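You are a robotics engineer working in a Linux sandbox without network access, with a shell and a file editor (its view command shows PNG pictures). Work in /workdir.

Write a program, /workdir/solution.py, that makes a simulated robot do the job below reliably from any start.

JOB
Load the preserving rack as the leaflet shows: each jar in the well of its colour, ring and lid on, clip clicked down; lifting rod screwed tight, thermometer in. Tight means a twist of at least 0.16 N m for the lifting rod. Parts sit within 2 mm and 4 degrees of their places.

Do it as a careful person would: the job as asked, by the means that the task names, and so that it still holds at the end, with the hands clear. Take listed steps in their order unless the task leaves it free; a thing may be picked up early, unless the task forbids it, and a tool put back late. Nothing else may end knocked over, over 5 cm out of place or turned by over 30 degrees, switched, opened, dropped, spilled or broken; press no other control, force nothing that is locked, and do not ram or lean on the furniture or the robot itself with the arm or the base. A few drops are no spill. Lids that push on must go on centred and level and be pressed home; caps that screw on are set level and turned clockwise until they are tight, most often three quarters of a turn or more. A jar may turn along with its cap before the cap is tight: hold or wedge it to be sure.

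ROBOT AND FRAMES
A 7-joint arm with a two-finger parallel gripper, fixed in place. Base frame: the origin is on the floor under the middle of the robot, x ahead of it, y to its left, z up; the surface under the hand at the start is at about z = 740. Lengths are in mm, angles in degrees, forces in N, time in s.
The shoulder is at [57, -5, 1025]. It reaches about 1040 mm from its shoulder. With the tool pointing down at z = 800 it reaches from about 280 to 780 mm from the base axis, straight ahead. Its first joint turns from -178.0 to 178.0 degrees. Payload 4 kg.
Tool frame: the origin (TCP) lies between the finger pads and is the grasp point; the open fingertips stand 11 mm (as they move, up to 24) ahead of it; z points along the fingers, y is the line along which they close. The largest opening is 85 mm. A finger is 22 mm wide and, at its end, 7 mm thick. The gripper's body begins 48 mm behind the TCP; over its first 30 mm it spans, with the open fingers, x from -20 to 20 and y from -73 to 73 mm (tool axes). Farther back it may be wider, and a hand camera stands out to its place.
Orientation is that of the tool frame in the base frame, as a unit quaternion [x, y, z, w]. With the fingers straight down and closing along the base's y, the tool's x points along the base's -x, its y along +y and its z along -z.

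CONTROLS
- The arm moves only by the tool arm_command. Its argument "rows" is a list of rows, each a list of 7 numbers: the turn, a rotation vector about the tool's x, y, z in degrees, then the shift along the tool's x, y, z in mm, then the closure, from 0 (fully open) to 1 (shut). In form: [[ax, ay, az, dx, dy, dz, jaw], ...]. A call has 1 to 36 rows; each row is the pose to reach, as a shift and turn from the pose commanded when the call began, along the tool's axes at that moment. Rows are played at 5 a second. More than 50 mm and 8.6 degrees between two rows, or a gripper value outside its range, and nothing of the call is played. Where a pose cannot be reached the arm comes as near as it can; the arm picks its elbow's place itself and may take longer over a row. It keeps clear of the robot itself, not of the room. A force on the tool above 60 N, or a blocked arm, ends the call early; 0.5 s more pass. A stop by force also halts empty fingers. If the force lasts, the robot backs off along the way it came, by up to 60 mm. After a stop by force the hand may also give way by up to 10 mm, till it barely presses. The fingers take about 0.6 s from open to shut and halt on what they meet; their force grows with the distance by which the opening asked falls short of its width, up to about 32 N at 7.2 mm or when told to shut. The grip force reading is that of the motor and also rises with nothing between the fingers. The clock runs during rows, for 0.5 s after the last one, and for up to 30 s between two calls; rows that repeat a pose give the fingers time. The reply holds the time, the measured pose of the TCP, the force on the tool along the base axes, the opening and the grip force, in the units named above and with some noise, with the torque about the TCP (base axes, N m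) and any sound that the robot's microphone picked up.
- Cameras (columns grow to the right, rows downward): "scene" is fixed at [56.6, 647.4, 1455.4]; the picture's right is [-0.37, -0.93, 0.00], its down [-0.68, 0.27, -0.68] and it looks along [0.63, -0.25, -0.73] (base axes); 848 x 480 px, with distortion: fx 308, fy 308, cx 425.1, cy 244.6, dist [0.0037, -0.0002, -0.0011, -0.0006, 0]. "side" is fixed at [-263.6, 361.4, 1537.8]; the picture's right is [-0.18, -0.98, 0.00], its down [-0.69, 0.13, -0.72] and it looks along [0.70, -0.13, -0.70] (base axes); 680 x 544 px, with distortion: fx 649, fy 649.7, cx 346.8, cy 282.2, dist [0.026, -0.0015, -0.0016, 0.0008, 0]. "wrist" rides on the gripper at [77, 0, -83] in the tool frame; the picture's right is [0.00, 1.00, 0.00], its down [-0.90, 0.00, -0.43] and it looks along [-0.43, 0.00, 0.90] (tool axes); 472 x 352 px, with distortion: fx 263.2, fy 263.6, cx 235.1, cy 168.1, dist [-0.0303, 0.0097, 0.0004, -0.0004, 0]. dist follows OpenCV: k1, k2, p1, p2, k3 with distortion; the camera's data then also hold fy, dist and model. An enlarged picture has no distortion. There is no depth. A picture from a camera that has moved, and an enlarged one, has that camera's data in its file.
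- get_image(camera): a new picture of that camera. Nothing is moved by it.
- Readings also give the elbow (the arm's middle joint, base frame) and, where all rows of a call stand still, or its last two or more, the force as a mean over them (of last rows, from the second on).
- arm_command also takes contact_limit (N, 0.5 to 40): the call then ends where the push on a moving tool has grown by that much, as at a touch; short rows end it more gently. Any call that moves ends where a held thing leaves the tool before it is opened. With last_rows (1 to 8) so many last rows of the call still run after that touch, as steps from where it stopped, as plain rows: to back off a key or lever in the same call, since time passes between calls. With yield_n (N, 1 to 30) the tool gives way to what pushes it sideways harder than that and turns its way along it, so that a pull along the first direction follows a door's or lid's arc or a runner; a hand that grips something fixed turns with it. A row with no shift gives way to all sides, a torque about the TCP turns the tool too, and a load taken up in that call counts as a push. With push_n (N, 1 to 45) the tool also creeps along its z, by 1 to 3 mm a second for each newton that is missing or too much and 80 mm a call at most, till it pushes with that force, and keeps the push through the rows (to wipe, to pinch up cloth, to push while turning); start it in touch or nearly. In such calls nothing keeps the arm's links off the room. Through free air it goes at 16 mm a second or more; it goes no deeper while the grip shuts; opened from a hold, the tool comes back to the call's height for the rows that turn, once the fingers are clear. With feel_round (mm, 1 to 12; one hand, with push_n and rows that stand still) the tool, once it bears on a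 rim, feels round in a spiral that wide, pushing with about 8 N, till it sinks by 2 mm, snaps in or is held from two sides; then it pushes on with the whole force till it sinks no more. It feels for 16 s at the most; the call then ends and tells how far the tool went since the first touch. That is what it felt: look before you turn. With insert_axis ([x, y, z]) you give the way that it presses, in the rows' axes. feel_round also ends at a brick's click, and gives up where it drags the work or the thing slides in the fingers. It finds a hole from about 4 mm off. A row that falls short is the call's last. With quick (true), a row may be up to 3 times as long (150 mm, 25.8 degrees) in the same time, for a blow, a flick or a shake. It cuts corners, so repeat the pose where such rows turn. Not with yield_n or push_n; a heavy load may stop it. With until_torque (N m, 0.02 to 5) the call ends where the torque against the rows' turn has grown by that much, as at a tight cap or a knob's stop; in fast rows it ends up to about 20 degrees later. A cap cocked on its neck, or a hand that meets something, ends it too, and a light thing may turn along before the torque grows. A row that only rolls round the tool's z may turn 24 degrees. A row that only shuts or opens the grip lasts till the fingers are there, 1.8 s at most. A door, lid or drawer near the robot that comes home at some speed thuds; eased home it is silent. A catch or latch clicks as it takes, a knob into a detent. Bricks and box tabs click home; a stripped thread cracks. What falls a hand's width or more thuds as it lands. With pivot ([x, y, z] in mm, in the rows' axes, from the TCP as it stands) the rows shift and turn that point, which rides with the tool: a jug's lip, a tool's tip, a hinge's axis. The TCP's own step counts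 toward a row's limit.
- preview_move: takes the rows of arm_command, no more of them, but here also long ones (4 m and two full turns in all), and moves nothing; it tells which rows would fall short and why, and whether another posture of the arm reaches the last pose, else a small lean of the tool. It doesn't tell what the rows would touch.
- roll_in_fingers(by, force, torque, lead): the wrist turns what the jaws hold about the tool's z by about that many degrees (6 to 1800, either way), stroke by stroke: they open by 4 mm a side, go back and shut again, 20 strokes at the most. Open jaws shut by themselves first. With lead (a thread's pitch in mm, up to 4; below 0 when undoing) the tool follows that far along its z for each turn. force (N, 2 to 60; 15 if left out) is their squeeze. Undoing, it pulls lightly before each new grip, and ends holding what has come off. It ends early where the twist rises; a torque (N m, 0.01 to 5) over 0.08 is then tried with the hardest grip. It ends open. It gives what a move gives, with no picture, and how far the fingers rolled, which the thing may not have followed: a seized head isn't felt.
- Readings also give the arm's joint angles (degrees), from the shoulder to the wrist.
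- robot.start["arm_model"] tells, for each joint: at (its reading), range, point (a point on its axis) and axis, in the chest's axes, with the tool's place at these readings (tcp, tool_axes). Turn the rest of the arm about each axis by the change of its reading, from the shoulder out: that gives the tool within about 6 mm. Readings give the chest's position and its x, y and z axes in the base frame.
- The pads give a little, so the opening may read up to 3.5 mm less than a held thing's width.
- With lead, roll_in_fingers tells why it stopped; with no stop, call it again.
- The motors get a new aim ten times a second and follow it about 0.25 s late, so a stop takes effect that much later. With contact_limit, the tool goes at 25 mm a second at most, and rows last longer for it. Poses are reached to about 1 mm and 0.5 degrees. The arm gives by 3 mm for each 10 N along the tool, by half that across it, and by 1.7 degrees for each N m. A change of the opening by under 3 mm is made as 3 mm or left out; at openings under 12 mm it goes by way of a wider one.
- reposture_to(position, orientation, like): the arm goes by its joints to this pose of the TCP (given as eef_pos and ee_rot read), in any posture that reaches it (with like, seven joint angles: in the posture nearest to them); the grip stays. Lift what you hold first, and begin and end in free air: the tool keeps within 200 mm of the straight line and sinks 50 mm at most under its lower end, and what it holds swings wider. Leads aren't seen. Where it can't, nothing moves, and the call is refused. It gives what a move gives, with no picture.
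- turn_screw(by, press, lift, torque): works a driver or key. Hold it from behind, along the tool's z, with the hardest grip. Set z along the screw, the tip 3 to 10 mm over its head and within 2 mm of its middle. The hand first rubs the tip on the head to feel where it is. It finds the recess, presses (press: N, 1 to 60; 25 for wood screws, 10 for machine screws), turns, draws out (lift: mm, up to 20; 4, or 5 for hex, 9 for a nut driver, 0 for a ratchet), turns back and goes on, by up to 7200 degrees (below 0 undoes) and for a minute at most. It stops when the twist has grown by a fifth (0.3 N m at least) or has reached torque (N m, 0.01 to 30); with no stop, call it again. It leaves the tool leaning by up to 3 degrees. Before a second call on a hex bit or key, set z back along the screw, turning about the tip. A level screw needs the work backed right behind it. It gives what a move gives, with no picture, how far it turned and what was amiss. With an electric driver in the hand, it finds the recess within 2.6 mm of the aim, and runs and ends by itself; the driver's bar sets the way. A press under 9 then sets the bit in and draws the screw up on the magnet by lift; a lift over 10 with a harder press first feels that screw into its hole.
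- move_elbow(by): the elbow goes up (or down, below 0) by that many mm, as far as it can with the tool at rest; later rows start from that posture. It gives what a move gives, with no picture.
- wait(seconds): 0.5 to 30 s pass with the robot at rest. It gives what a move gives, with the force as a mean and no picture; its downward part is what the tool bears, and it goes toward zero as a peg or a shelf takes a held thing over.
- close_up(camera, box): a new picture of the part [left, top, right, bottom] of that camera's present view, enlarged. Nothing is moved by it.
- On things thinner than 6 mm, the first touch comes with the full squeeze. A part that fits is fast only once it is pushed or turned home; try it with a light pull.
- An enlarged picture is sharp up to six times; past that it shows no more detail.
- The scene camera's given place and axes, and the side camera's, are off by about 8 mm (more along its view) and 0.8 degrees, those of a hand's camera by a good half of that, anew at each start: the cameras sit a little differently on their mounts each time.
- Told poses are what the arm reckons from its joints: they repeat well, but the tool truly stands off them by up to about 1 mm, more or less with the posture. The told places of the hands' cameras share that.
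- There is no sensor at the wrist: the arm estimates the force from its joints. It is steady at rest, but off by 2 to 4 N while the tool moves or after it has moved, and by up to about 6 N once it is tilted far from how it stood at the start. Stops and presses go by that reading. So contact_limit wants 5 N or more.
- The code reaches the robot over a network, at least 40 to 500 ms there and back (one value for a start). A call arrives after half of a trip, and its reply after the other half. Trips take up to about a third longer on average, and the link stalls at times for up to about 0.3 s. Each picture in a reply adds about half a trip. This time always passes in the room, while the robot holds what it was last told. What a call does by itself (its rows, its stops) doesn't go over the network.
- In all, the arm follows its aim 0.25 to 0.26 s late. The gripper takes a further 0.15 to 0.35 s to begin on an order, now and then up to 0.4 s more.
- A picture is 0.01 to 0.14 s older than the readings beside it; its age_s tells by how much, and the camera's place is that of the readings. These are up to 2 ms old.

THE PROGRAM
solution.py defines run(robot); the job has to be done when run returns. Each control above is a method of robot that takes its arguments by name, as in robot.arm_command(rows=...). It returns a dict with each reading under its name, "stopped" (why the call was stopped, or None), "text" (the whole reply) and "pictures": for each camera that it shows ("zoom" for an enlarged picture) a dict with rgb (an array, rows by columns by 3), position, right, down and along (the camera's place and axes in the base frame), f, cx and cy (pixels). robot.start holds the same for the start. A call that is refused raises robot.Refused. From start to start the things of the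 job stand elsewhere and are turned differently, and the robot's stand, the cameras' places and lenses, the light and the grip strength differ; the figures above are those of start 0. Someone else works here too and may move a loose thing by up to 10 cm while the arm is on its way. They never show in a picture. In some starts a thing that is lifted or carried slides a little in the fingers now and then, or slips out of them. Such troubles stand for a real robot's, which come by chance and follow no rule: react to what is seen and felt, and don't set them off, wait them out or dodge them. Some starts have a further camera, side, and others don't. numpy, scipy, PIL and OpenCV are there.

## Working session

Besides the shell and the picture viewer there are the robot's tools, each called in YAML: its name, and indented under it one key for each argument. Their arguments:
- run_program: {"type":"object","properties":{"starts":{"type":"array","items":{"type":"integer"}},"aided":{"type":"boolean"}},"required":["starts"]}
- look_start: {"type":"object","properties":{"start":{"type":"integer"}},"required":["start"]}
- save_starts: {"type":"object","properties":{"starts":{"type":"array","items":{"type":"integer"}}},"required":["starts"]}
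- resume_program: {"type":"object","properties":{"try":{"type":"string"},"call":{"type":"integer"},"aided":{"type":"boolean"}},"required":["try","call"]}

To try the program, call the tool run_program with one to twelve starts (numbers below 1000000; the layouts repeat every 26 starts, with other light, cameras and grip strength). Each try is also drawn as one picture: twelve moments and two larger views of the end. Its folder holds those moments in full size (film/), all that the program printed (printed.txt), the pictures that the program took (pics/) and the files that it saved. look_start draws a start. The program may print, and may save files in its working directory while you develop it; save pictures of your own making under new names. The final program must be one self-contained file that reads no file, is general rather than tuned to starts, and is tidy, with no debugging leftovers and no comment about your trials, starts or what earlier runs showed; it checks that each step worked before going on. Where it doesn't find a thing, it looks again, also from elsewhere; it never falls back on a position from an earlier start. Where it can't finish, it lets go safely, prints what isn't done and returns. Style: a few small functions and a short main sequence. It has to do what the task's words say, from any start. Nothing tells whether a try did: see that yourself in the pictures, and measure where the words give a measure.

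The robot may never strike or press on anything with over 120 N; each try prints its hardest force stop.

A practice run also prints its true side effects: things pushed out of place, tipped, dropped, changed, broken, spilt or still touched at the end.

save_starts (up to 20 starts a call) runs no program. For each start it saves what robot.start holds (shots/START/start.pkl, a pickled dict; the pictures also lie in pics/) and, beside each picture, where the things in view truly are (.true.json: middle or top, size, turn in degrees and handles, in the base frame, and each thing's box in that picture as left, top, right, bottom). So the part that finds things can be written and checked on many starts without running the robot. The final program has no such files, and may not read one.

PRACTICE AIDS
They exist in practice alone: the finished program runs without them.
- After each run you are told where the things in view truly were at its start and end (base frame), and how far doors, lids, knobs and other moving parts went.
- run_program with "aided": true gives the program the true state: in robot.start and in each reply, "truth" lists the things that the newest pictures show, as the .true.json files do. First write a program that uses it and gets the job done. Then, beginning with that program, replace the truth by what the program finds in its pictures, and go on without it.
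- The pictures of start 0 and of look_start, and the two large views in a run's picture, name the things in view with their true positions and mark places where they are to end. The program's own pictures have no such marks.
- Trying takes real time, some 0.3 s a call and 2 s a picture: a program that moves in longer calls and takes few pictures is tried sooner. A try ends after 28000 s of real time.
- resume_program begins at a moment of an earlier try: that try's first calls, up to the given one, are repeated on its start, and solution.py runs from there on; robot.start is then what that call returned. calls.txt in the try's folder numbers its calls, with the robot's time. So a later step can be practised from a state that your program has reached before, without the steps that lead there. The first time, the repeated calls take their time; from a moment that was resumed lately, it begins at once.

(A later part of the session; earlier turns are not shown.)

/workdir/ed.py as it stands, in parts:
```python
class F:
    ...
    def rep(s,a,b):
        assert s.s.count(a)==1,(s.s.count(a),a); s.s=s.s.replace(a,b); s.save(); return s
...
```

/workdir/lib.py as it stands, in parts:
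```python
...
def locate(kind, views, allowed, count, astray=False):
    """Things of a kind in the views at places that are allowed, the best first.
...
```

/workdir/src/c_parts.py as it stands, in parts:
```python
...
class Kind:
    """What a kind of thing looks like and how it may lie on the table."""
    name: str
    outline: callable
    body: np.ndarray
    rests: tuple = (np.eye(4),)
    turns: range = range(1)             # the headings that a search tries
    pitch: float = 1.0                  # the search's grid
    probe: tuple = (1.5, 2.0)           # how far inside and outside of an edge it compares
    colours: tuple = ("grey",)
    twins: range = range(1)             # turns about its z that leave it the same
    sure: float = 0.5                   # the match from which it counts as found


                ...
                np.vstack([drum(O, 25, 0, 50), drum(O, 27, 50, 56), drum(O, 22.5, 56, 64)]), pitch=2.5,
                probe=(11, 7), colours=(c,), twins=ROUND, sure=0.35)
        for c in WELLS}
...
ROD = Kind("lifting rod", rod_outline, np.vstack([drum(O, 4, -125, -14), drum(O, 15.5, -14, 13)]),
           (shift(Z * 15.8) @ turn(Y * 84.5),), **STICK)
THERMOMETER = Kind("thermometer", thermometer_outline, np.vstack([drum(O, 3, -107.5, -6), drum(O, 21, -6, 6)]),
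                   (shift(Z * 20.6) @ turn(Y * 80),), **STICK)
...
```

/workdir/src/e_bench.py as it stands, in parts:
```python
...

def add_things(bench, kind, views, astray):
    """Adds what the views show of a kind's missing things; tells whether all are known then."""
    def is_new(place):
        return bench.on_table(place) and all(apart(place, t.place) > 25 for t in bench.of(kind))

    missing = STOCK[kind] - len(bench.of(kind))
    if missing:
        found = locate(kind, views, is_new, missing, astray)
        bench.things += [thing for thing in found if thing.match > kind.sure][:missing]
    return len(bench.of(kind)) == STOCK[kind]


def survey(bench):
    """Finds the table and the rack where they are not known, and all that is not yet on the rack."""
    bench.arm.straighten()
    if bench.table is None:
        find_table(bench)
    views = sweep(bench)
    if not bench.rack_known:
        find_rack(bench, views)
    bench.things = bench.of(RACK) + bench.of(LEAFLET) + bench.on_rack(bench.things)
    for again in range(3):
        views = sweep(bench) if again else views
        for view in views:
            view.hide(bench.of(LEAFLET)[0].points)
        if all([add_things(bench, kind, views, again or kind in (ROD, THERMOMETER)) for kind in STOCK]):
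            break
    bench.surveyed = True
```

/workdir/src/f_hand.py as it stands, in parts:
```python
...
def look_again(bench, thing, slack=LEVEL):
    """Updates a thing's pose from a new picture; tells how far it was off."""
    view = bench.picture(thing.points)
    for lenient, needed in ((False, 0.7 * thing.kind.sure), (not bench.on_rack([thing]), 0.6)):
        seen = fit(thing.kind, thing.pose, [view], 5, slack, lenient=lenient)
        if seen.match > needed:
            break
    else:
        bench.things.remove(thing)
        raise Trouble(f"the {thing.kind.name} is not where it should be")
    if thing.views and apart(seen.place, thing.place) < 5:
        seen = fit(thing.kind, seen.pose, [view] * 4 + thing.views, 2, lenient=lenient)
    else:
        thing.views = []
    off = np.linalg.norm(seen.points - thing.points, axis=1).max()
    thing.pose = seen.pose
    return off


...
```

```bash
cd /workdir && python - <<'E'
from ed import F
F('c_parts.py').rep('sure: float = 0.5                   # the match from which it counts as found','sure: float = 0.68                  # the match from which it counts as found at first sight').rep('sure=0.35','sure=0.5')
F('f_hand.py').rep('0.7 * thing.kind.sure','thing.kind.sure / 2')
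F('e_bench.py').rep('''def add_things(bench, kind, views, astray):
    """Adds what the views show of a kind's missing things; tells whether all are known then."""''','''def add_things(bench, kind, views, again):
    """Adds what the views show of a kind's missing things; tells whether all are known then.

    A search that is made again is less choosy.
    """''').rep('''        found = locate(kind, views, is_new, missing, astray)
        bench.things += [thing for thing in found if thing.match > kind.sure][:missing]''','''        found = locate(kind, views, is_new, missing, again > 0 or kind in (ROD, THERMOMETER))
        bench.things += [thing for thing in found if thing.match > kind.sure - 0.1 * again][:missing]''').rep("add_things(bench, kind, views, again or kind in (ROD, THERMOMETER))","add_things(bench, kind, views, again)")
E
python dev.py; ./smoke.sh
```

```text
[3] CRASH KeyError('smoke ok')
```

run_program:
  starts: [22,23,24,25,26,27,29,32,34,36,14,17]
  aided: true

```text
start 22: the program ran to its end; ended at 1666 s after 1648 calls; force stops 0; side effects: none; picture: runs/032_start22/film.png
truly, at the start (base frame, mm): preserving rack middle [500.0, -200.0, 766.0], turned -90.0 degrees; green baby food jar middle [381.0, 185.0, 772.0], turned 127.0 degrees; rubber sealing ring middle [534.0, 132.0, 756.0], turned 5.0 degrees; glass jar lid middle [385.0, -372.0, 746.0], turned -76.0 degrees; orange baby food jar middle [321.0, -33.0, 772.0], turned 93.0 degrees; rubber sealing ring middle [542.0, 37.0, 756.0], turned 5.0 degrees; glass jar lid middle [379.0, -555.0, 746.0], turned 17.0 degrees; yellow baby food jar middle [331.0, -152.0, 772.0], turned -147.0 degrees; rubber sealing ring middle [619.0, 139.0, 756.0], turned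 5.0 degrees; glass jar lid middle [553.0, -597.0, 746.0], turned -49.0 degrees; purple baby food jar middle [370.0, 54.0, 772.0], turned -111.0 degrees; rubber sealing ring middle [628.0, 44.0, 756.0], turned 5.0 degrees; glass jar lid middle [447.0, -464.0, 746.0], turned 75.0 degrees; preserving thermometer middle [652.0, -136.0, 752.0], turned 179.0 degrees; spring clip middle [519.0, -360.0, 759.0], turned -91.0 degrees; spring clip middle [586.0, -356.0, 748.0], turned -52.0 degrees
truly, at the end (base frame, mm): preserving rack middle [500.0, -200.0, 766.0], turned -90.0 degrees; green baby food jar middle [376.0, 215.0, 766.0], turned -170.0 degrees; rubber sealing ring middle [534.0, 132.0, 756.0], turned 5.0 degrees; glass jar lid middle [385.0, -372.0, 746.0], turned -76.0 degrees; orange baby food jar middle [321.0, -33.0, 772.0], turned 93.0 degrees; rubber sealing ring middle [542.0, 37.0, 756.0], turned 5.0 degrees; glass jar lid middle [379.0, -555.0, 746.0], turned 17.0 degrees; yellow baby food jar middle [331.0, -152.0, 772.0], turned -147.0 degrees; rubber sealing ring middle [619.0, 139.0, 756.0], turned 5.0 degrees; glass jar lid middle [553.0, -597.0, 746.0], turned -49.0 degrees; purple baby food jar middle [547.0, -153.0, 779.0], turned -172.0 degrees; rubber sealing ring middle [628.0, 44.0, 756.0], turned 5.0 degrees; glass jar lid middle [447.0, -464.0, 746.0], turned 75.0 degrees; preserving thermometer middle [652.0, -136.0, 752.0], turned 179.0 degrees; spring clip middle [519.0, -360.0, 759.0], turned -91.0 degrees; spring clip middle [586.0, -356.0, 748.0], turned -52.0 degrees
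[148] seat_jar: the green jar did not arrive
[311] seat_jar: the hand met something at the green jar
[478] seat_jar: the green jar is not where it should be
[648] seat_jar: the green jar is not where it should be
[821] seat_jar: the hand met something at the green jar
[984] seat_jar: the fingers missed the green jar
[1151] seat_jar: the green jar is not where it should be
[1318] seat_jar: the green jar is not where it should be
[1490] seat_jar: the fingers missed the green jar
[1648] seat_jar: the green jar is not where it should be
[1648] TROUBLE gave up

start 23: the program ran to its end; ended at 1641 s after 918 calls; force stops 0; side effects: none; picture: runs/032_start23/film.png
truly, at the start (base frame, mm): preserving rack middle [486.0, 282.0, 766.0], turned -46.0 degrees; green baby food jar middle [137.0, 411.0, 772.0], turned 140.0 degrees; rubber sealing ring middle [323.0, 532.0, 756.0], turned 32.0 degrees; glass jar lid middle [655.0, -88.0, 746.0], turned -4.0 degrees; orange baby food jar middle [219.0, 313.0, 772.0], turned 84.0 degrees; rubber sealing ring middle [374.0, 452.0, 756.0], turned 32.0 degrees; glass jar lid middle [571.0, -52.0, 746.0], turned 132.0 degrees; yellow baby food jar middle [377.0, 152.0, 772.0], turned -159.0 degrees; rubber sealing ring middle [396.0, 578.0, 756.0], turned 32.0 degrees; glass jar lid middle [583.0, 146.0, 746.0], turned 30.0 degrees; purple baby food jar middle [233.0, 464.0, 772.0], turned -129.0 degrees; rubber sealing ring middle [446.0, 498.0, 756.0], turned 32.0 degrees; glass jar lid middle [728.0, 23.0, 746.0], turned -55.0 degrees; preserving thermometer middle [881.0, 61.0, 752.0], turned -69.0 degrees; spring clip middle [688.0, 126.0, 748.0], turned -142.0 degrees; spring clip middle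 [499.0, 44.0, 748.0], turned -25.0 degrees
truly, at the end (base frame, mm): preserving rack middle [486.0, 282.0, 766.0], turned -46.0 degrees; green baby food jar middle [419.0, 283.0, 779.0], turned 93.0 degrees; rubber sealing ring middle [491.0, 353.0, 804.0], turned 136.0 degrees; glass jar lid middle [488.0, 349.0, 811.0], turned 41.0 degrees; orange baby food jar middle [484.0, 215.0, 779.0], turned 38.0 degrees; rubber sealing ring middle [415.0, 279.0, 804.0], turned -47.0 degrees; glass jar lid middle [483.0, 215.0, 811.0], turned 176.0 degrees; yellow baby food jar middle [552.0, 281.0, 779.0], turned -100.0 degrees; rubber sealing ring middle [556.0, 285.0, 804.0], turned 134.0 degrees; glass jar lid middle [418.0, 284.0, 811.0], turned 59.0 degrees; purple baby food jar middle [488.0, 349.0, 779.0], turned -159.0 degrees; rubber sealing ring middle [480.0, 211.0, 804.0], turned -46.0 degrees; glass jar lid middle [552.0, 281.0, 811.0], turned -43.0 degrees; preserving thermometer middle [550.0, 342.0, 803.0], turned 43.0 degrees; spring clip middle [484.0, 215.0, 810.0], turned -47.0 degrees; spring clip middle [419.0, 283.0, 810.0], turned 134.0 degrees
[385] seat_lid: the lid does not go on
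[388] seat_lid: the lid did not arrive
[479] seat_lid: the lid does not go on
[599] seat_lid: the lid does not go on

start 24: the program ran to its end; ended at 1244 s after 645 calls; force stops 0; side effects: none; picture: runs/032_start24/film.png
truly, at the start (base frame, mm): preserving rack middle [513.0, 325.0, 766.0], turned 55.0 degrees; green baby food jar middle [132.0, 541.0, 772.0], turned 55.0 degrees; rubber sealing ring middle [265.0, 558.0, 756.0], turned 45.0 degrees; glass jar lid middle [474.0, 105.0, 746.0], turned 169.0 degrees; orange baby food jar middle [214.0, 302.0, 772.0], turned 83.0 degrees; rubber sealing ring middle [333.0, 491.0, 756.0], turned 45.0 degrees; glass jar lid middle [528.0, 43.0, 746.0], turned -132.0 degrees; yellow baby food jar middle [295.0, 410.0, 772.0], turned -157.0 degrees; rubber sealing ring middle [326.0, 619.0, 756.0], turned 45.0 degrees; glass jar lid middle [298.0, 257.0, 746.0], turned -120.0 degrees; purple baby food jar middle [165.0, 424.0, 772.0], turned 118.0 degrees; rubber sealing ring middle [393.0, 551.0, 756.0], turned 45.0 degrees; glass jar lid middle [656.0, 3.0, 746.0], turned 49.0 degrees; preserving thermometer middle [605.0, -66.0, 752.0], turned -142.0 degrees; spring clip middle [580.0, 130.0, 748.0], turned 57.0 degrees; spring clip middle [891.0, 156.0, 748.0], turned 47.0 degrees
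truly, at the end (base frame, mm): preserving rack middle [513.0, 325.0, 766.0], turned 55.0 degrees; green baby food jar middle [523.0, 259.0, 779.0], turned -10.0 degrees; rubber sealing ring middle [442.0, 316.0, 804.0], turned -125.0 degrees; glass jar lid middle [523.0, 260.0, 811.0], turned -180.0 degrees; orange baby food jar middle [578.0, 336.0, 779.0], turned 48.0 degrees; rubber sealing ring middle [582.0, 334.0, 804.0], turned 55.0 degrees; glass jar lid middle [446.0, 313.0, 811.0], turned -107.0 degrees; yellow baby food jar middle [501.0, 390.0, 779.0], turned 168.0 degrees; rubber sealing ring middle [497.0, 392.0, 804.0], turned -125.0 degrees; glass jar lid middle [577.0, 337.0, 811.0], turned -140.0 degrees; purple baby food jar middle [447.0, 313.0, 779.0], turned 83.0 degrees; rubber sealing ring middle [528.0, 256.0, 804.0], turned 55.0 degrees; glass jar lid middle [501.0, 390.0, 811.0], turned 89.0 degrees; preserving thermometer middle [441.0, 376.0, 804.0], turned 39.0 degrees; spring clip middle [578.0, 336.0, 810.0], turned 55.0 degrees; spring clip middle [501.0, 390.0, 810.0], turned 54.0 degrees

start 25: the program ran to its end; ended at 1309 s after 768 calls; force stops 0; side effects: none; picture: runs/032_start25/film.png
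truly, at the start (base frame, mm): preserving rack middle [503.0, -153.0, 766.0], turned -91.0 degrees; green baby food jar middle [382.0, 109.0, 772.0], turned 26.0 degrees; rubber sealing ring middle [567.0, 139.0, 756.0], turned -15.0 degrees; glass jar lid middle [338.0, -151.0, 746.0], turned -66.0 degrees; orange baby food jar middle [334.0, 5.0, 772.0], turned 107.0 degrees; rubber sealing ring middle [543.0, 47.0, 756.0], turned -15.0 degrees; glass jar lid middle [431.0, -541.0, 746.0], turned -24.0 degrees; yellow baby food jar middle [390.0, 215.0, 772.0], turned -129.0 degrees; rubber sealing ring middle [650.0, 116.0, 756.0], turned -15.0 degrees; glass jar lid middle [327.0, -337.0, 746.0], turned -42.0 degrees; purple baby food jar middle [433.0, 16.0, 772.0], turned 162.0 degrees; rubber sealing ring middle [626.0, 25.0, 756.0], turned -15.0 degrees; glass jar lid middle [498.0, -417.0, 746.0], turned 42.0 degrees; preserving thermometer middle [439.0, -313.0, 752.0], turned 101.0 degrees; spring clip middle [512.0, -514.0, 748.0], turned 102.0 degrees; spring clip middle [406.0, -444.0, 748.0], turned 69.0 degrees
truly, at the end (base frame, mm): preserving rack middle [503.0, -153.0, 766.0], turned -91.0 degrees; green baby food jar middle [456.0, -104.0, 779.0], turned -5.0 degrees; rubber sealing ring middle [557.0, -106.0, 804.0], turned 90.0 degrees; glass jar lid middle [454.0, -198.0, 811.0], turned -52.0 degrees; orange baby food jar middle [454.0, -198.0, 779.0], turned 76.0 degrees; rubber sealing ring middle [448.0, -198.0, 804.0], turned -91.0 degrees; glass jar lid middle [549.0, -199.0, 811.0], turned 5.0 degrees; yellow baby food jar middle [549.0, -200.0, 779.0], turned -130.0 degrees; rubber sealing ring middle [555.0, -200.0, 804.0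], turned 89.0 degrees; glass jar lid middle [456.0, -104.0, 811.0], turned -28.0 degrees; purple baby food jar middle [551.0, -106.0, 779.0], turned 147.0 degrees; rubber sealing ring middle [451.0, -104.0, 804.0], turned -91.0 degrees; glass jar lid middle [551.0, -106.0, 811.0], turned 71.0 degrees; preserving thermometer middle [591.0, -153.0, 803.0], turned -170.0 degrees; spring clip middle [551.0, -106.0, 810.0], turned 89.0 degrees; spring clip middle [454.0, -198.0, 810.0], turned 89.0 degrees
[240] seat_clip: the fingers missed the clip

start 26: the program ran to its end; ended at 2243 s after 1989 calls; force stops 0; side effects: none; picture: runs/032_start26/film.png
truly, at the start (base frame, mm): preserving rack middle [580.0, 321.0, 766.0], turned -135.0 degrees; green baby food jar middle [394.0, 202.0, 772.0], turned -27.0 degrees; rubber sealing ring middle [360.0, 507.0, 756.0], turned 45.0 degrees; glass jar lid middle [801.0, -76.0, 746.0], turned -119.0 degrees; orange baby food jar middle [347.0, 367.0, 772.0], turned -107.0 degrees; rubber sealing ring middle [427.0, 440.0, 756.0], turned 45.0 degrees; glass jar lid middle [491.0, 163.0, 746.0], turned 41.0 degrees; yellow baby food jar middle [224.0, 386.0, 772.0], turned -76.0 degrees; rubber sealing ring middle [421.0, 568.0, 756.0], turned 45.0 degrees; glass jar lid middle [600.0, 61.0, 746.0], turned 22.0 degrees; purple baby food jar middle [235.0, 531.0, 772.0], turned 174.0 degrees; rubber sealing ring middle [488.0, 501.0, 756.0], turned 45.0 degrees; glass jar lid middle [691.0, -48.0, 746.0], turned -134.0 degrees; preserving thermometer middle [995.0, 109.0, 752.0], turned 42.0 degrees; spring clip middle [864.0, 33.0, 748.0], turned -69.0 degrees; spring clip middle [675.0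, 171.0, 748.0], turned 86.0 degrees
truly, at the end (base frame, mm): preserving rack middle [580.0, 321.0, 766.0], turned -135.0 degrees; green baby food jar middle [581.0, 387.0, 779.0], turned -41.0 degrees; rubber sealing ring middle [651.0, 316.0, 804.0], turned 45.0 degrees; glass jar lid middle [647.0, 320.0, 811.0], turned -89.0 degrees; orange baby food jar middle [514.0, 320.0, 779.0], turned -126.0 degrees; rubber sealing ring middle [578.0, 391.0, 804.0], turned -133.0 degrees; glass jar lid middle [514.0, 320.0, 811.0], turned 52.0 degrees; yellow baby food jar middle [579.0, 255.0, 779.0], turned -141.0 degrees; rubber sealing ring middle [584.0, 251.0, 804.0], turned 45.0 degrees; glass jar lid middle [579.0, 255.0, 811.0], turned 36.0 degrees; purple baby food jar middle [647.0, 320.0, 779.0], turned 130.0 degrees; rubber sealing ring middle [511.0, 324.0, 804.0], turned -138.0 degrees; glass jar lid middle [582.0, 388.0, 811.0], turned -102.0 degrees; preserving thermometer middle [995.0, 109.0, 752.0], turned 42.0 degrees; spring clip middle [514.0, 320.0, 810.0], turned 41.0 degrees; spring clip middle [581.0, 387.0, 810.0], turned -133.0 degrees
[591] seat_rod: the lifting rod did not arrive
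[734] seat_rod: no lifting rod can be taken
[871] seat_rod: no lifting rod can be taken
[1014] seat_rod: no lifting rod can be taken
[1151] seat_rod: no lifting rod can be taken
[1294] seat_rod: no lifting rod can be taken
[1503] seat_rod: no lifting rod can be taken
[1643] seat_rod: no lifting rod can be taken
[1783] seat_rod: no lifting rod can be taken
[1989] seat_rod: no lifting rod can be taken
[1989] TROUBLE gave up

start 27: the program ran to its end; ended at 1421 s after 716 calls; force stops 0; side effects: none; picture: runs/032_start27/film.png
truly, at the start (base frame, mm): preserving rack middle [580.0, 70.0, 766.0], turned 178.0 degrees; green baby food jar middle [467.0, 353.0, 772.0], turned 9.0 degrees; rubber sealing ring middle [568.0, 353.0, 756.0], turned 12.0 degrees; glass jar lid middle [419.0, -178.0, 746.0], turned -49.0 degrees; orange baby food jar middle [427.0, 222.0, 772.0], turned 8.0 degrees; rubber sealing ring middle [588.0, 260.0, 756.0], turned 12.0 degrees; glass jar lid middle [513.0, -268.0, 746.0], turned -103.0 degrees; yellow baby food jar middle [346.0, 356.0, 772.0], turned -59.0 degrees; rubber sealing ring middle [652.0, 371.0, 756.0], turned 12.0 degrees; glass jar lid middle [479.0, -84.0, 746.0], turned -90.0 degrees; purple baby food jar middle [393.0, -88.0, 772.0], turned 156.0 degrees; rubber sealing ring middle [672.0, 279.0, 756.0], turned 12.0 degrees; glass jar lid middle [643.0, -411.0, 746.0], turned -28.0 degrees; preserving thermometer middle [641.0, -118.0, 752.0], turned -140.0 degrees; spring clip middle [386.0, 108.0, 748.0], turned -62.0 degrees; spring clip middle [719.0, -116.0, 748.0], turned 92.0 degrees
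truly, at the end (base frame, mm): preserving rack middle [580.0, 70.0, 766.0], turned 178.0 degrees; green baby food jar middle [628.0, 116.0, 779.0], turned -8.0 degrees; rubber sealing ring middle [531.0, 19.0, 804.0], turned -2.0 degrees; glass jar lid middle [534.0, 118.0, 811.0], turned -6.0 degrees; orange baby food jar middle [534.0, 118.0, 779.0], turned -10.0 degrees; rubber sealing ring middle [534.0, 124.0, 804.0], turned 177.0 degrees; glass jar lid middle [626.0, 22.0, 811.0], turned -59.0 degrees; yellow baby food jar middle [531.0, 24.0, 779.0], turned -135.0 degrees; rubber sealing ring middle [626.0, 17.0, 804.0], turned -2.0 degrees; glass jar lid middle [628.0, 115.0, 811.0], turned -62.0 degrees; purple baby food jar middle [626.0, 22.0, 779.0], turned 150.0 degrees; rubber sealing ring middle [628.0, 122.0, 804.0], turned 178.0 degrees; glass jar lid middle [531.0, 25.0, 811.0], turned 15.0 degrees; preserving thermometer middle [578.0, -17.0, 803.0], turned -156.0 degrees; spring clip middle [626.0, 22.0, 810.0], turned -1.0 degrees; spring clip middle [531.0, 24.0, 810.0], turned 178.0 degrees
[110] seat_jar: the purple jar is not where it should be

start 29: the program ran to its end; ended at 1090 s after 656 calls; force stops 0; side effects: none; picture: runs/032_start29/film.png
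truly, at the start (base frame, mm): preserving rack middle [601.0, 247.0, 766.0], turned -45.0 degrees; green baby food jar middle [278.0, 500.0, 772.0], turned -107.0 degrees; rubber sealing ring middle [451.0, 475.0, 756.0], turned 44.0 degrees; glass jar lid middle [435.0, 164.0, 746.0], turned -132.0 degrees; orange baby food jar middle [333.0, 271.0, 772.0], turned -33.0 degrees; rubber sealing ring middle [517.0, 406.0, 756.0], turned 44.0 degrees; glass jar lid middle [743.0, -121.0, 746.0], turned 74.0 degrees; yellow baby food jar middle [238.0, 407.0, 772.0], turned -94.0 degrees; rubber sealing ring middle [513.0, 534.0, 756.0], turned 44.0 degrees; glass jar lid middle [579.0, -27.0, 746.0], turned -29.0 degrees; purple baby food jar middle [432.0, 378.0, 772.0], turned -136.0 degrees; rubber sealing ring middle [579.0, 466.0, 756.0], turned 44.0 degrees; glass jar lid middle [828.0, -50.0, 746.0], turned 97.0 degrees; preserving thermometer middle [765.0, 60.0, 752.0], turned -107.0 degrees; spring clip middle [785.0, 206.0, 748.0], turned 125.0 degrees; spring clip middle [501.0, 97.0, 748.0], turned 2.0 degrees
truly, at the end (base frame, mm): preserving rack middle [601.0, 247.0, 766.0], turned -45.0 degrees; green baby food jar middle [534.0, 248.0, 779.0], turned -139.0 degrees; rubber sealing ring middle [604.0, 318.0, 804.0], turned 136.0 degrees; glass jar lid middle [602.0, 181.0, 811.0], turned -131.0 degrees; orange baby food jar middle [602.0, 181.0, 779.0], turned -63.0 degrees; rubber sealing ring middle [530.0, 244.0, 804.0], turned -46.0 degrees; glass jar lid middle [601.0, 314.0, 811.0], turned 119.0 degrees; yellow baby food jar middle [668.0, 248.0, 779.0], turned -79.0 degrees; rubber sealing ring middle [672.0, 251.0, 804.0], turned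 136.0 degrees; glass jar lid middle [534.0, 248.0, 811.0], turned 1.0 degrees; purple baby food jar middle [600.0, 314.0, 779.0], turned -150.0 degrees; rubber sealing ring middle [598.0, 177.0, 804.0], turned -45.0 degrees; glass jar lid middle [668.0, 249.0, 811.0], turned 128.0 degrees; preserving thermometer middle [663.0, 311.0, 803.0], turned 45.0 degrees; spring clip middle [668.0, 248.0, 810.0], turned 136.0 degrees; spring clip middle [534.0, 248.0, 810.0], turned -45.0 degrees
[313] seat_ring: no room for the hand at the ring

start 32: the program ran to its end; ended at 2022 s after 1438 calls; force stops 0; side effects: none; picture: runs/032_start32/film.png
truly, at the start (base frame, mm): preserving rack middle [601.0, 318.0, 766.0], turned -45.0 degrees; green baby food jar middle [306.0, 393.0, 772.0], turned 56.0 degrees; rubber sealing ring middle [416.0, 540.0, 756.0], turned 39.0 degrees; glass jar lid middle [669.0, -20.0, 746.0], turned 46.0 degrees; orange baby food jar middle [420.0, 400.0, 772.0], turned 37.0 degrees; rubber sealing ring middle [475.0, 466.0, 756.0], turned 39.0 degrees; glass jar lid middle [774.0, 33.0, 746.0], turned -39.0 degrees; yellow baby food jar middle [238.0, 513.0, 772.0], turned -117.0 degrees; rubber sealing ring middle [483.0, 594.0, 756.0], turned 39.0 degrees; glass jar lid middle [758.0, 146.0, 746.0], turned -63.0 degrees; purple baby food jar middle [405.0, 273.0, 772.0], turned -78.0 degrees; rubber sealing ring middle [542.0, 520.0, 756.0], turned 39.0 degrees; glass jar lid middle [484.0, 199.0, 746.0], turned 169.0 degrees; preserving thermometer middle [912.0, 85.0, 752.0], turned 33.0 degrees; spring clip middle [827.0, 80.0, 748.0], turned -40.0 degrees; spring clip middle [637.0, 157.0, 748.0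], turned 30.0 degrees
truly, at the end (base frame, mm): preserving rack middle [601.0, 318.0, 766.0], turned -45.0 degrees; green baby food jar middle [534.0, 318.0, 779.0], turned 26.0 degrees; rubber sealing ring middle [606.0, 390.0, 804.0], turned 134.0 degrees; glass jar lid middle [533.0, 319.0, 811.0], turned 91.0 degrees; orange baby food jar middle [602.0, 253.0, 779.0], turned 8.0 degrees; rubber sealing ring middle [597.0, 249.0, 804.0], turned -45.0 degrees; glass jar lid middle [668.0, 318.0, 811.0], turned -9.0 degrees; yellow baby food jar middle [669.0, 318.0, 779.0], turned -117.0 degrees; rubber sealing ring middle [672.0, 322.0, 804.0], turned 135.0 degrees; glass jar lid middle [602.0, 386.0, 811.0], turned -33.0 degrees; purple baby food jar middle [602.0, 386.0, 779.0], turned -79.0 degrees; rubber sealing ring middle [529.0, 314.0, 804.0], turned -46.0 degrees; glass jar lid middle [601.0, 253.0, 811.0], turned 169.0 degrees; preserving thermometer middle [912.0, 85.0, 752.0], turned 33.0 degrees; spring clip middle [534.0, 318.0, 810.0], turned 135.0 degrees; spring clip middle [602.0, 253.0, 810.0], turned -46.0 degrees
[324] seat_ring: the ring is not where it should be
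[458] seat_lid: the lifting rod slipped out
[691] seat_clip: no clip can be taken
[756] seat_clip: no clip can be taken
[824] seat_clip: no clip can be taken
[1039] seat_clip: no clip can be taken
[1104] seat_clip: no clip can be taken
[1172] seat_clip: no clip can be taken
[1237] seat_clip: no clip can be taken
[1305] seat_clip: no clip can be taken
[1373] seat_clip: no clip can be taken
[1438] seat_clip: no clip can be taken
[1438] TROUBLE gave up

start 34: the program ran to its end; ended at 1250 s after 681 calls; force stops 0; side effects: none; picture: runs/032_start34/film.png
truly, at the start (base frame, mm): preserving rack middle [525.0, 320.0, 766.0], turned -46.0 degrees; green baby food jar middle [206.0, 499.0, 772.0], turned 53.0 degrees; rubber sealing ring middle [348.0, 542.0, 756.0], turned 47.0 degrees; glass jar lid middle [674.0, 236.0, 746.0], turned 59.0 degrees; orange baby food jar middle [268.0, 440.0, 772.0], turned -75.0 degrees; rubber sealing ring middle [417.0, 478.0, 756.0], turned 47.0 degrees; glass jar lid middle [536.0, 110.0, 746.0], turned -122.0 degrees; yellow baby food jar middle [356.0, 385.0, 772.0], turned 174.0 degrees; rubber sealing ring middle [406.0, 605.0, 756.0], turned 47.0 degrees; glass jar lid middle [782.0, 70.0, 746.0], turned -119.0 degrees; purple baby food jar middle [325.0, 282.0, 772.0], turned 24.0 degrees; rubber sealing ring middle [476.0, 541.0, 756.0], turned 47.0 degrees; glass jar lid middle [421.0, 198.0, 746.0], turned -74.0 degrees; preserving thermometer middle [893.0, 114.0, 752.0], turned 74.0 degrees; spring clip middle [717.0, 340.0, 748.0], turned -16.0 degrees; spring clip middle [653.0, 62.0, 748.0], turned 170.0 degrees
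truly, at the end (base frame, mm): preserving rack middle [525.0, 319.0, 766.0], turned -46.0 degrees; green baby food jar middle [458.0, 321.0, 779.0], turned 7.0 degrees; rubber sealing ring middle [530.0, 391.0, 804.0], turned 133.0 degrees; glass jar lid middle [526.0, 387.0, 811.0], turned 87.0 degrees; orange baby food jar middle [523.0, 254.0, 779.0], turned -122.0 degrees; rubber sealing ring middle [518.0, 249.0, 804.0], turned -46.0 degrees; glass jar lid middle [458.0, 322.0, 811.0], turned -78.0 degrees; yellow baby food jar middle [592.0, 319.0, 779.0], turned -159.0 degrees; rubber sealing ring middle [595.0, 323.0, 804.0], turned 133.0 degrees; glass jar lid middle [591.0, 319.0, 811.0], turned -91.0 degrees; purple baby food jar middle [527.0, 387.0, 779.0], turned 22.0 degrees; rubber sealing ring middle [455.0, 317.0, 804.0], turned -46.0 degrees; glass jar lid middle [522.0, 253.0, 811.0], turned -76.0 degrees; preserving thermometer middle [590.0, 379.0, 803.0], turned 32.0 degrees; spring clip middle [458.0, 321.0, 810.0], turned -46.0 degrees; spring clip middle [523.0, 254.0, 810.0], turned 134.0 degrees

start 36: the program ran to its end; ended at 1341 s after 989 calls; force stops 0; side effects: none; picture: runs/032_start36/film.png
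truly, at the start (base frame, mm): preserving rack middle [500.0, 0.0, 766.0], turned -90.0 degrees; green baby food jar middle [722.0, 304.0, 772.0], turned 89.0 degrees; rubber sealing ring middle [507.0, 351.0, 756.0], turned -9.0 degrees; glass jar lid middle [359.0, -179.0, 746.0], turned 94.0 degrees; orange baby food jar middle [400.0, 241.0, 772.0], turned -82.0 degrees; rubber sealing ring middle [492.0, 258.0, 756.0], turned -9.0 degrees; glass jar lid middle [438.0, -385.0, 746.0], turned -172.0 degrees; yellow baby food jar middle [360.0, 342.0, 772.0], turned -144.0 degrees; rubber sealing ring middle [592.0, 338.0, 756.0], turned -9.0 degrees; glass jar lid middle [488.0, -186.0, 746.0], turned -54.0 degrees; purple baby food jar middle [341.0, 159.0, 772.0], turned 96.0 degrees; rubber sealing ring middle [577.0, 244.0, 756.0], turned -9.0 degrees; glass jar lid middle [658.0, -53.0, 746.0], turned 1.0 degrees; preserving thermometer middle [628.0, -200.0, 752.0], turned -96.0 degrees; spring clip middle [654.0, 115.0, 748.0], turned 45.0 degrees; spring clip middle [579.0, -138.0, 748.0], turned 177.0 degrees
truly, at the end (base frame, mm): preserving rack middle [500.0, 0.0, 766.0], turned -90.0 degrees; green baby food jar middle [452.0, 46.0, 779.0], turned 73.0 degrees; rubber sealing ring middle [552.0, 46.0, 804.0], turned 90.0 degrees; glass jar lid middle [452.0, -47.0, 811.0], turned 109.0 degrees; orange baby food jar middle [453.0, -47.0, 779.0], turned -140.0 degrees; rubber sealing ring middle [447.0, -47.0, 804.0], turned -89.0 degrees; glass jar lid middle [546.0, 46.0, 811.0], turned -126.0 degrees; yellow baby food jar middle [546.0, -47.0, 779.0], turned -159.0 degrees; rubber sealing ring middle [552.0, -47.0, 804.0], turned 90.0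 degrees; glass jar lid middle [452.0, 46.0, 811.0], turned -23.0 degrees; purple baby food jar middle [546.0, 46.0, 779.0], turned 67.0 degrees; rubber sealing ring middle [447.0, 46.0, 804.0], turned -89.0 degrees; glass jar lid middle [546.0, -47.0, 811.0], turned 1.0 degrees; preserving thermometer middle [588.0, -1.0, 803.0], turned -16.0 degrees; spring clip middle [546.0, -47.0, 810.0], turned -90.0 degrees; spring clip middle [546.0, 46.0, 810.0], turned -89.0 degrees
[325] seat_jar: the orange jar is not where it should be

start 14: the program ran to its end; ended at 2965 s after 2773 calls; force stops 0; side effects: none; picture: runs/032_start14/film.png
truly, at the start (base frame, mm): preserving rack middle [495.0, 354.0, 766.0], turned -45.0 degrees; green baby food jar middle [323.0, 291.0, 772.0], turned 6.0 degrees; rubber sealing ring middle [327.0, 577.0, 756.0], turned 47.0 degrees; glass jar lid middle [501.0, 136.0, 746.0], turned -15.0 degrees; orange baby food jar middle [332.0, 408.0, 772.0], turned -120.0 degrees; rubber sealing ring middle [396.0, 512.0, 756.0], turned 47.0 degrees; glass jar lid middle [546.0, 50.0, 746.0], turned -56.0 degrees; yellow baby food jar middle [214.0, 658.0, 772.0], turned -18.0 degrees; rubber sealing ring middle [386.0, 640.0, 756.0], turned 47.0 degrees; glass jar lid middle [405.0, 212.0, 746.0], turned -30.0 degrees; purple baby food jar middle [253.0, 509.0, 772.0], turned -131.0 degrees; rubber sealing ring middle [455.0, 575.0, 756.0], turned 47.0 degrees; glass jar lid middle [687.0, 106.0, 746.0], turned 77.0 degrees; preserving thermometer middle [889.0, 308.0, 755.0], turned -70.0 degrees; spring clip middle [745.0, 45.0, 748.0], turned 46.0 degrees; spring clip middle [741.0, 393.0, 748.0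], turned 135.0 degrees
truly, at the end (base frame, mm): preserving rack middle [495.0, 354.0, 766.0], turned -45.0 degrees; green baby food jar middle [428.0, 354.0, 779.0], turned -5.0 degrees; rubber sealing ring middle [328.0, 577.0, 756.0], turned 47.0 degrees; glass jar lid middle [501.0, 136.0, 746.0], turned -15.0 degrees; orange baby food jar middle [494.0, 288.0, 779.0], turned -166.0 degrees; rubber sealing ring middle [401.0, 501.0, 756.0], turned 23.0 degrees; glass jar lid middle [546.0, 50.0, 746.0], turned -56.0 degrees; yellow baby food jar middle [561.0, 354.0, 779.0], turned -10.0 degrees; rubber sealing ring middle [387.0, 640.0, 756.0], turned 47.0 degrees; glass jar lid middle [494.0, 288.0, 811.0], turned -44.0 degrees; purple baby food jar middle [495.0, 421.0, 779.0], turned -180.0 degrees; rubber sealing ring middle [490.0, 284.0, 804.0], turned -45.0 degrees; glass jar lid middle [687.0, 106.0, 746.0], turned 77.0 degrees; preserving thermometer middle [889.0, 308.0, 755.0], turned -70.0 degrees; spring clip middle [745.0, 45.0, 748.0], turned 46.0 degrees; spring clip middle [741.0, 393.0, 748.0], turned 135.0 degrees
[252] seat_jar: the purple jar did not arrive
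[607] seat_clip: the clip does not go over the lid
[834] seat_clip: the clip does not go over the lid
[1074] seat_ring: no ring can be taken
[1289] seat_ring: no ring can be taken
[1498] seat_ring: no ring can be taken
[1710] seat_ring: no ring can be taken
[1928] seat_ring: no ring can be taken
[2140] seat_ring: no ring can be taken
[2343] seat_ring: no ring can be taken
[2558] seat_ring: no room for the hand at the ring
[2558] seat_ring: no ring can be taken
[2773] seat_ring: no ring can be taken
[2773] TROUBLE gave up

start 17: the program ran to its end; ended at 1168 s after 754 calls; force stops 0; side effects: none; picture: runs/032_start17/film.png
truly, at the start (base frame, mm): preserving rack middle [519.0, -163.0, 766.0], turned -89.0 degrees; green baby food jar middle [390.0, 107.0, 772.0], turned 86.0 degrees; rubber sealing ring middle [530.0, 107.0, 756.0], turned 1.0 degrees; glass jar lid middle [357.0, -549.0, 746.0], turned 82.0 degrees; orange baby food jar middle [340.0, 22.0, 772.0], turned 69.0 degrees; rubber sealing ring middle [532.0, 12.0, 756.0], turned 1.0 degrees; glass jar lid middle [293.0, -295.0, 746.0], turned 115.0 degrees; yellow baby food jar middle [459.0, 228.0, 772.0], turned 72.0 degrees; rubber sealing ring middle [616.0, 109.0, 756.0], turned 1.0 degrees; glass jar lid middle [469.0, -608.0, 746.0], turned 162.0 degrees; purple baby food jar middle [748.0, 136.0, 772.0], turned 130.0 degrees; rubber sealing ring middle [618.0, 14.0, 756.0], turned 1.0 degrees; glass jar lid middle [612.0, -359.0, 746.0], turned -87.0 degrees; preserving thermometer middle [674.0, -621.0, 752.0], turned -10.0 degrees; spring clip middle [345.0, -79.0, 748.0], turned -53.0 degrees; spring clip middle [559.0, -498.0, 748.0], turned 118.0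 degrees
truly, at the end (base frame, mm): preserving rack middle [520.0, -163.0, 766.0], turned -89.0 degrees; green baby food jar middle [471.0, -116.0, 779.0], turned 57.0 degrees; rubber sealing ring middle [571.0, -115.0, 804.0], turned 89.0 degrees; glass jar lid middle [471.0, -116.0, 811.0], turned 142.0 degrees; orange baby food jar middle [473.0, -210.0, 779.0], turned 40.0 degrees; rubber sealing ring middle [466.0, -117.0, 804.0], turned -90.0 degrees; glass jar lid middle [472.0, -210.0, 811.0], turned 146.0 degrees; yellow baby food jar middle [567.0, -209.0, 779.0], turned 73.0 degrees; rubber sealing ring middle [572.0, -208.0, 804.0], turned 91.0 degrees; glass jar lid middle [567.0, -208.0, 811.0], turned -167.0 degrees; purple baby food jar middle [565.0, -115.0, 779.0], turned 100.0 degrees; rubber sealing ring middle [467.0, -210.0, 804.0], turned -89.0 degrees; glass jar lid middle [565.0, -114.0, 811.0], turned -75.0 degrees; preserving thermometer middle [607.0, -163.0, 803.0], turned -48.0 degrees; spring clip middle [471.0, -116.0, 810.0], turned -89.0 degrees; spring clip middle [567.0, -209.0, 810.0], turned 91.0 degrees
[527] seat_clip: the fingers missed the clip
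```

```bash
cd /workdir; cat lg.sh; cp -r src src_v32; ./lg.sh 032_start22 130 330 | cut -c1-220; echo; ./lg.sh 032_start26 560 740 | cut -c1-220
```

```text
#!/bin/bash
# lg.sh RUN from to
awk -v a=$2 -v b=$3 '{n=substr($1,2)+0; if(n>=a&&n<=b)print}' /workdir/runs/$1*/log.txt | sed -E 's/stopped in row/row/; s/   +/ /g; s/\[ +/[/g; s/  +/ /g; s/look_again/look/; s/ t [0-9]+$//; s/-0\. /0 /g; s/\. / /g; s/\.\]/]/g' | cut -c1-${4:-170}
[130] width 52.8
[133] rackcheck #41 n 187 plain 0.91
[136] arm_ [548.2, -153.0, 799.6] F [0.2, 1.6, 0.3] w 52.8 row 2: TOUCH 
[136] lower [511 -17 800 0 0 -28] err [0.8 0.4 -0.1] [0.2 0.1 0.4]
[138] STEP 1 seat_jar green
[138] approach green jar polar [371 30 792 0 0 0] open 74 cost 0.0
[141] look #42 green jar m 0.57 d [0.4 0.1 0 ] [0 0 0] [381.8 185 740 ] yaw 0.0 tilt 0.0 TRUE [381.0, 185.0, 772.0] yaw 127.0 tilt 0 z [740.0, 804.0]
[141] look #42 green jar m 0.67 d [-0.1 0 0 ] [0 0 -0] [381.7 185 740 ] yaw -0.0 tilt 0.0 
[146] width 53.2
[148] arm_ [418.9, 127.9, 909.2] F [-0.1, 1.2, 0.0] w 0.0 row 6: the held thing left the tool heard: thud 
[148] !! seat_jar: the green jar did not arrive
[150] repo [484.4, 151.3, 1029.9] F [2.4, -0.8, -0.7] w 0.0 [18.9, 20.3, -0.7, 84.4, 0.3, 75.2, 0.0]
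[228] found green jar False 
[228] found orange jar True 322,-34:0.87
[228] found yellow jar True 332,-152:0.76
[228] found lifting rod True 639,-675:0.99
[228] found thermometer True 655,-85:0.89
[228] found ring True 542,42:0.88 534,137:0.87 620,144:0.75 628,50:0.71
[228] found lid True 553,-597:0.92 380,-555:0.89 448,-465:0.88 385,-373:0.88
[228] found clip True 537,-473:0.99 331,-258:0.95 587,-356:0.92 520,-360:0.83
[303] found green jar True 378,219:0.49
[303] approach green jar polar [381 34 787 0 0 -4] open 74 cost 0.0
[306] look #94 green jar m 0.31 d [5.2 -0.7 0 ] [0 0 -4.9] [383.3 218.6 735.7] yaw -3.9 tilt 6.7 TRUE [373.0, 223.0, 766.0] yaw -169.0 tilt 88 z [733.0, 800.0]
[309] look #95 green jar m 0.31 d [-0.3 1.3 0 ] [0 0 -1.5] [383.1 219.9 735.7] yaw -5.4 tilt 6.7 TRUE [373.0, 223.0, 766.0] yaw -169.0 tilt 88 z [733.0, 800.0]
[311] arm_ [380.6, 215.2, 802.9] F [-0.7, 0.6, 2.4] w 74.8 row 2: TOUCH 
[311] !! seat_jar: the hand met something at the green jar
[313] repo [434.3, 251.5, 1030.6] F [-0.1, 0.3, -0.8] w 74.8 [33.7, 20.4, -0.2, 84.2, 0.3, 75.4, -0.2]

[561] width 16.0
[564] rackcheck #93 n 117 plain 0.97
[567] arm_ [579.7, 255.0, 846.3] F [-1.2, -1.5, -0.5] w 16.0 row 2: TOUCH 
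[567] lower [579 26 845 0 0 18] err [0.4 0 0.8] [0 0.1 -0.1]
[571] arm_ [580.1, 255.7, 845.0] F [-1.0, -2.5, 17.2] w 16.0 heard: snap 
[574] STEP 16 seat_rod
[574] approach lifting rod polar [530 74 767 45 1 91] open 47 cost 0.0
[577] look #94 lifting rod m 0.93 d [-0.4 1.1 0 ] [0 0 0.5] [191.6 514.1 755.8] yaw -13.9 tilt 84.5 
[582] width 31.2
[587] arm_ [242.6, 414.8, 878.1] F [0.5, -2.7, -1.7] w 31.2 row 1: TOUCH 
[587] lower [453 66 878 -39 -6 99] err [0.1 -0.3 0.5] [0 0.1 -0.1]
[589] regauge #95 lifting rod m 0.76 d [0 0 -0] [0.1 0.2 -0.1] [251.7 413.2 876.8] yaw -29.9 tilt 0.3 
[591] arm_ [471.5, 380.6, 1009.6] F [0.2, -1.6, -1.2] w 0.0 row 14: the held thing left the tool heard: thud 
[591] !! seat_rod: the lifting rod did not arrive
[593] repo [390.6, 305.6, 1030.3] F [-0.6, -0.5, -0.8] w 0.0 [40.4, 20.4, -3.0, 84.3, 1.0, 75.2, -0.5]
[662] found lifting rod False 
[662] found thermometer True 1030,74:0.91
[734] found lifting rod True 1017,88:0.59
[734] !! seat_rod: no lifting rod can be taken
[736] repo [489.8, -131.8, 1030.4] F [0.9, 0.0, 0.9] w 0.0 [-17.9, 20.0, -1.1, 84.7, 0.5, 74.9, -0.5]
```

```bash
cd /workdir && ./lg.sh 032_start32 310 330 | cut -c1-220; echo ...; ./lg.sh 032_start32 430 700 | cut -c1-200
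```

```text
[312] look #64 ring m 0.74 d [0.1 0 0 ] [0 0 -0.2] [482.4 594.3 755 ] yaw -50.7 tilt 0.0 TRUE [486.0, 590.0, 756.0] yaw 39.0 tilt 0 z [755.0, 757.0]
[312] look #64 ring m 0.81 d [0 0 0] [0 0 -0] [482.4 594.3 755 ] yaw -50.7 tilt 0.0 
[321] slide_ring #65 ring board m 0.97 d [-1.7 0.2 0 ] [0 0 -0.2] [482.8 525.6 740 ] yaw 129.0 tilt 0.0 
[321] slide_ring #65 ring m 0.00 d [0.1 -1.1 0 ] [0 0 -4.7] [562.6 494.6 755 ] yaw -55.4 tilt 0.0 TRUE [568.0, 493.0, 756.0] yaw 70.0 tilt 0 z [755.0, 757.0]
[321] approach ring polar [700 41 772 -3 0 83] open 19 cost 1.5
[324] look #66 ring m 0.00 d [0.3 0.1 0 ] [0 0 0] [562.9 494.4 755 ] yaw -55.4 tilt 0.0 TRUE [568.0, 493.0, 756.0] yaw 70.0 tilt 0 z [755.0, 757.0]
[324] look #66 ring m 0.00 d [0.3 0.1 0 ] [0 0 -0] [562.9 494.4 755 ] yaw -55.5 tilt 0.0 TRUE [568.0, 493.0, 756.0] yaw 70.0 tilt 0 z [755.0, 757.0]
[324] !! seat_ring: the ring is not where it should be
[326] repo [395.1, 300.6, 1029.6] F [-0.8, 0.2, -0.3] w 19.7 [41.4, 20.2, -0.4, 84.7, 0.2, 75.0, -0.1]
...
[430] look #95 lid m 0.89 d [0.5 -0.5 0 ] [0 0 0] [758.6 145.6 740 ] yaw 0.0 tilt 0.0 TRUE [758.0, 146.0, 746.0] yaw -63.0 tilt 0 z [740.0, 752.0]
[430] look #95 lid m 0.91 d [-0.2 0.1 0 ] [0 0 -0] [758.4 145.8 740 ] yaw -0.0 tilt 0.0 
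[435] width 54.0
[438] rackcheck #96 n 114 plain 0.98
[441] arm_ [602.3, 385.7, 828.7] F [-0.9, -0.2, -0.4] w 54.0 row 1: TOUCH 
[441] lower [664 35 828 0 0 10] err [0.9 0.5 0.3] [-0.2 0 0.2]
[446] look #97 lid m 0.74 d [-0.4 -0.1 0 ] [0 0 0] [601 385.2 805 ] yaw 30.0 tilt 0.0 TRUE [601.0, 385.0, 811.0] yaw -33.0 tilt 0 z [805.0, 817.0]
[446] STEP 12 seat_lid yellow
[446] approach lifting rod polar [682 0 786 -5 -3 31] open 39 cost 2.5
[449] look #98 lifting rod m 0.92 d [0.3 -0.8 0 ] [0 0 -0.2] [743.3 -0.5 755.8] yaw -59.2 tilt 84.5 
[449] look #98 lifting rod m 0.92 d [-0.1 0.3 0 ] [0 0 0.1] [743.5 -0.3 755.8] yaw -59.1 tilt 84.5 
[454] width 20.5
[458] arm_ [703.1, 135.2, 809.5] F [-0.5, -0.8, 0.1] w 0.0 row 1: the held thing left the tool 
[458] lower [657 12 788 -4 2 -30] err [0 0.7 21.1] [0.1 0 0 ]
[458] !! seat_lid: the lifting rod slipped out
[460] repo [500.3, 92.6, 1030.6] F [0.2, -0.6, -0.5] w 0.0 [11.5, 20.2, -0.1, 84.6, -0.2, 75.1, 0.5]
[526] found lifting rod True 704,141:0.97
[526] found thermometer True 960,73:0.85
[526] found lid True 773,33:0.93
[526] found clip True 827,81:0.98 930,375:0.98 612,48:0.96
[526] approach lid polar [714 3 763 0 0 -3] open 70 cost 0.0
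[529] look #121 lid m 0.90 d [0 -0.8 0 ] [0 0 -0] [773.3 32.6 740 ] yaw -0.0 tilt 0.0 TRUE [774.0, 33.0, 746.0] yaw -39.0 tilt 0 z [740.0, 752.0]
[529] look #121 lid m 0.89 d [0 0.2 0 ] [0 0 -0] [773.3 32.9 740 ] yaw -0.0 tilt 0.0 
[534] width 53.7
[537] rackcheck #122 n 105 plain 0.99
[540] arm_ [667.4, 318.5, 828.5] F [-1.9, -0.4, 0.0] w 53.7 row 1: TOUCH 
[540] lower [686 28 828 0 0 3] err [0.2 0.4 0.5] [0.1 0.1 0 ]
[545] look #123 lid m 0.79 d [-0.2 -0.3 0 ] [0 0 0] [667.6 318.2 805 ] yaw 30.0 tilt 0.0 TRUE [668.0, 318.0, 811.0] yaw -9.0 tilt 0 z [805.0, 817.0]
[545] STEP 13 seat_clip green
[545] approach clip polar [766 6 763 32 -32 45] open 76 cost 0.0
[548] look #124 clip m 0.94 d [0.3 -0.4 0 ] [0 0 -0.1] [827.2 80.5 748 ] yaw -39.7 tilt 90.0 TRUE [827.0, 80.0, 748.0] yaw -40.0 tilt 90 z [740.0, 756.0]
[548] look #124 clip m 0.93 d [-0.1 0.1 0 ] [0 0 0] [827.2 80.6 748 ] yaw -39.7 tilt 90.0 
[553] width 60.8
[558] arm_ [731.8, -20.6, 766.7] F [-0.5, 0.7, 0.1] w 60.8 row 2: TOUCH 
[558] lower [672 -2 767 40 -22 -119] err [-0.4 -0.4 0 ] [-0.4 -0.5 -0.2]
[560] approach clip polar [680 -1 794 0 0 -30] open 32 cost 0.0
[563] look #125 clip m 0.98 d [-0.2 -0.1 0 ] [0 0 0.4] [739.8 -7.3 759 ] yaw 149.8 tilt 0.0 TRUE [739.0, -7.0, 759.0] yaw 150.0 tilt 0 z [740.0, 778.0]
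[568] width 15.9
[571] rackcheck #126 n 122 plain 0.95
[574] arm_ [534.5, 319.0, 847.5] F [-0.4, 0.5, 0.5] w 15.9 row 2: TOUCH 
[574] lower [571 34 846 0 0 -79] err [0.5 0.5 1.4] [0.3 0.1 0.2]
[579] arm_ [534.4, 318.7, 845.9] F [-2.7, -1.4, 22.9] w 15.9 heard: snap 
[582] STEP 14 seat_clip purple
[582] approach clip polar [557 5 763 -35 19 -118] open 76 cost 0.3
[585] look #127 clip m 0.94 d [-0.4 0.5 0 ] [0 0 -0.1] [612.2 47.1 748 ] yaw 156.9 tilt 90.0 
[585] look #127 clip m 0.87 d [0.1 -0.2 0 ] [0 0 0.1] [612.1 47.3 748 ] yaw 157.0 tilt 90.0 
[590] width 61.3
[595] arm_ [732.8, 5.7, 764.2] F [-0.3, 0.0, -0.6] w 61.3 row 2: TOUCH 
[595] lower [673 1 765 43 -24 -119] err [0.2 -0.2 -0.4] [0 0 -0.3]
[597] approach clip polar [680 2 794 0 0 -30] open 32 cost 0.0
[600] look #128 clip m 0.99 d [-0.6 0.1 0 ] [0 0 0.2] [740.4 18.6 759 ] yaw 151.8 tilt 0.0 
[605] width 15.9
[608] rackcheck #129 n 113 plain 0.97
[611] arm_ [601.3, 384.3, 846.4] F [-1.2, -0.2, 1.3] w 15.9 row 2: TOUCH 
[611] lower [664 35 845 0 0 -81] err [0.5 -0.4 1 ] [0 -0.1 0 ]
[616] arm_ [601.8, 385.4, 844.8] F [-2.4, -1.8, 19.1] w 15.9 heard: snap 
[619] STEP 15 seat_clip yellow
[619] approach clip polar [949 23 770 11 -51 13] open 0 cost 4.1
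[622] look #130 clip m 0.79 d [0.5 0.9 0 ] [0 0 0] [930.9 374.4 748 ] yaw -116.6 tilt 90.0 
[622] look #130 clip m 0.79 d [-0.1 -0.2 0 ] [0 0 0.1] [930.8 374.5 748 ] yaw -116.5 tilt 90.0 
[628] repo [479.5, 162.7, 1030.1] F [-1.0, 0.6, -0.8] w 0.0 [19.9, 20.2, -1.4, 84.6, 0.3, 75.1, -0.2]
[691] found lifting rod True 704,141:0.95
[691] found thermometer True 960,72:0.80
[691] found clip True 853,366:0.78
[691] !! seat_clip: no clip can be taken
[693] repo [504.6, -70.5, 1030.1] F [0.5, 0.5, -0.8] w 0.0 [-8.9, 20.1, 0.1, 84.7, 0.2, 75.0, -0.2]
```

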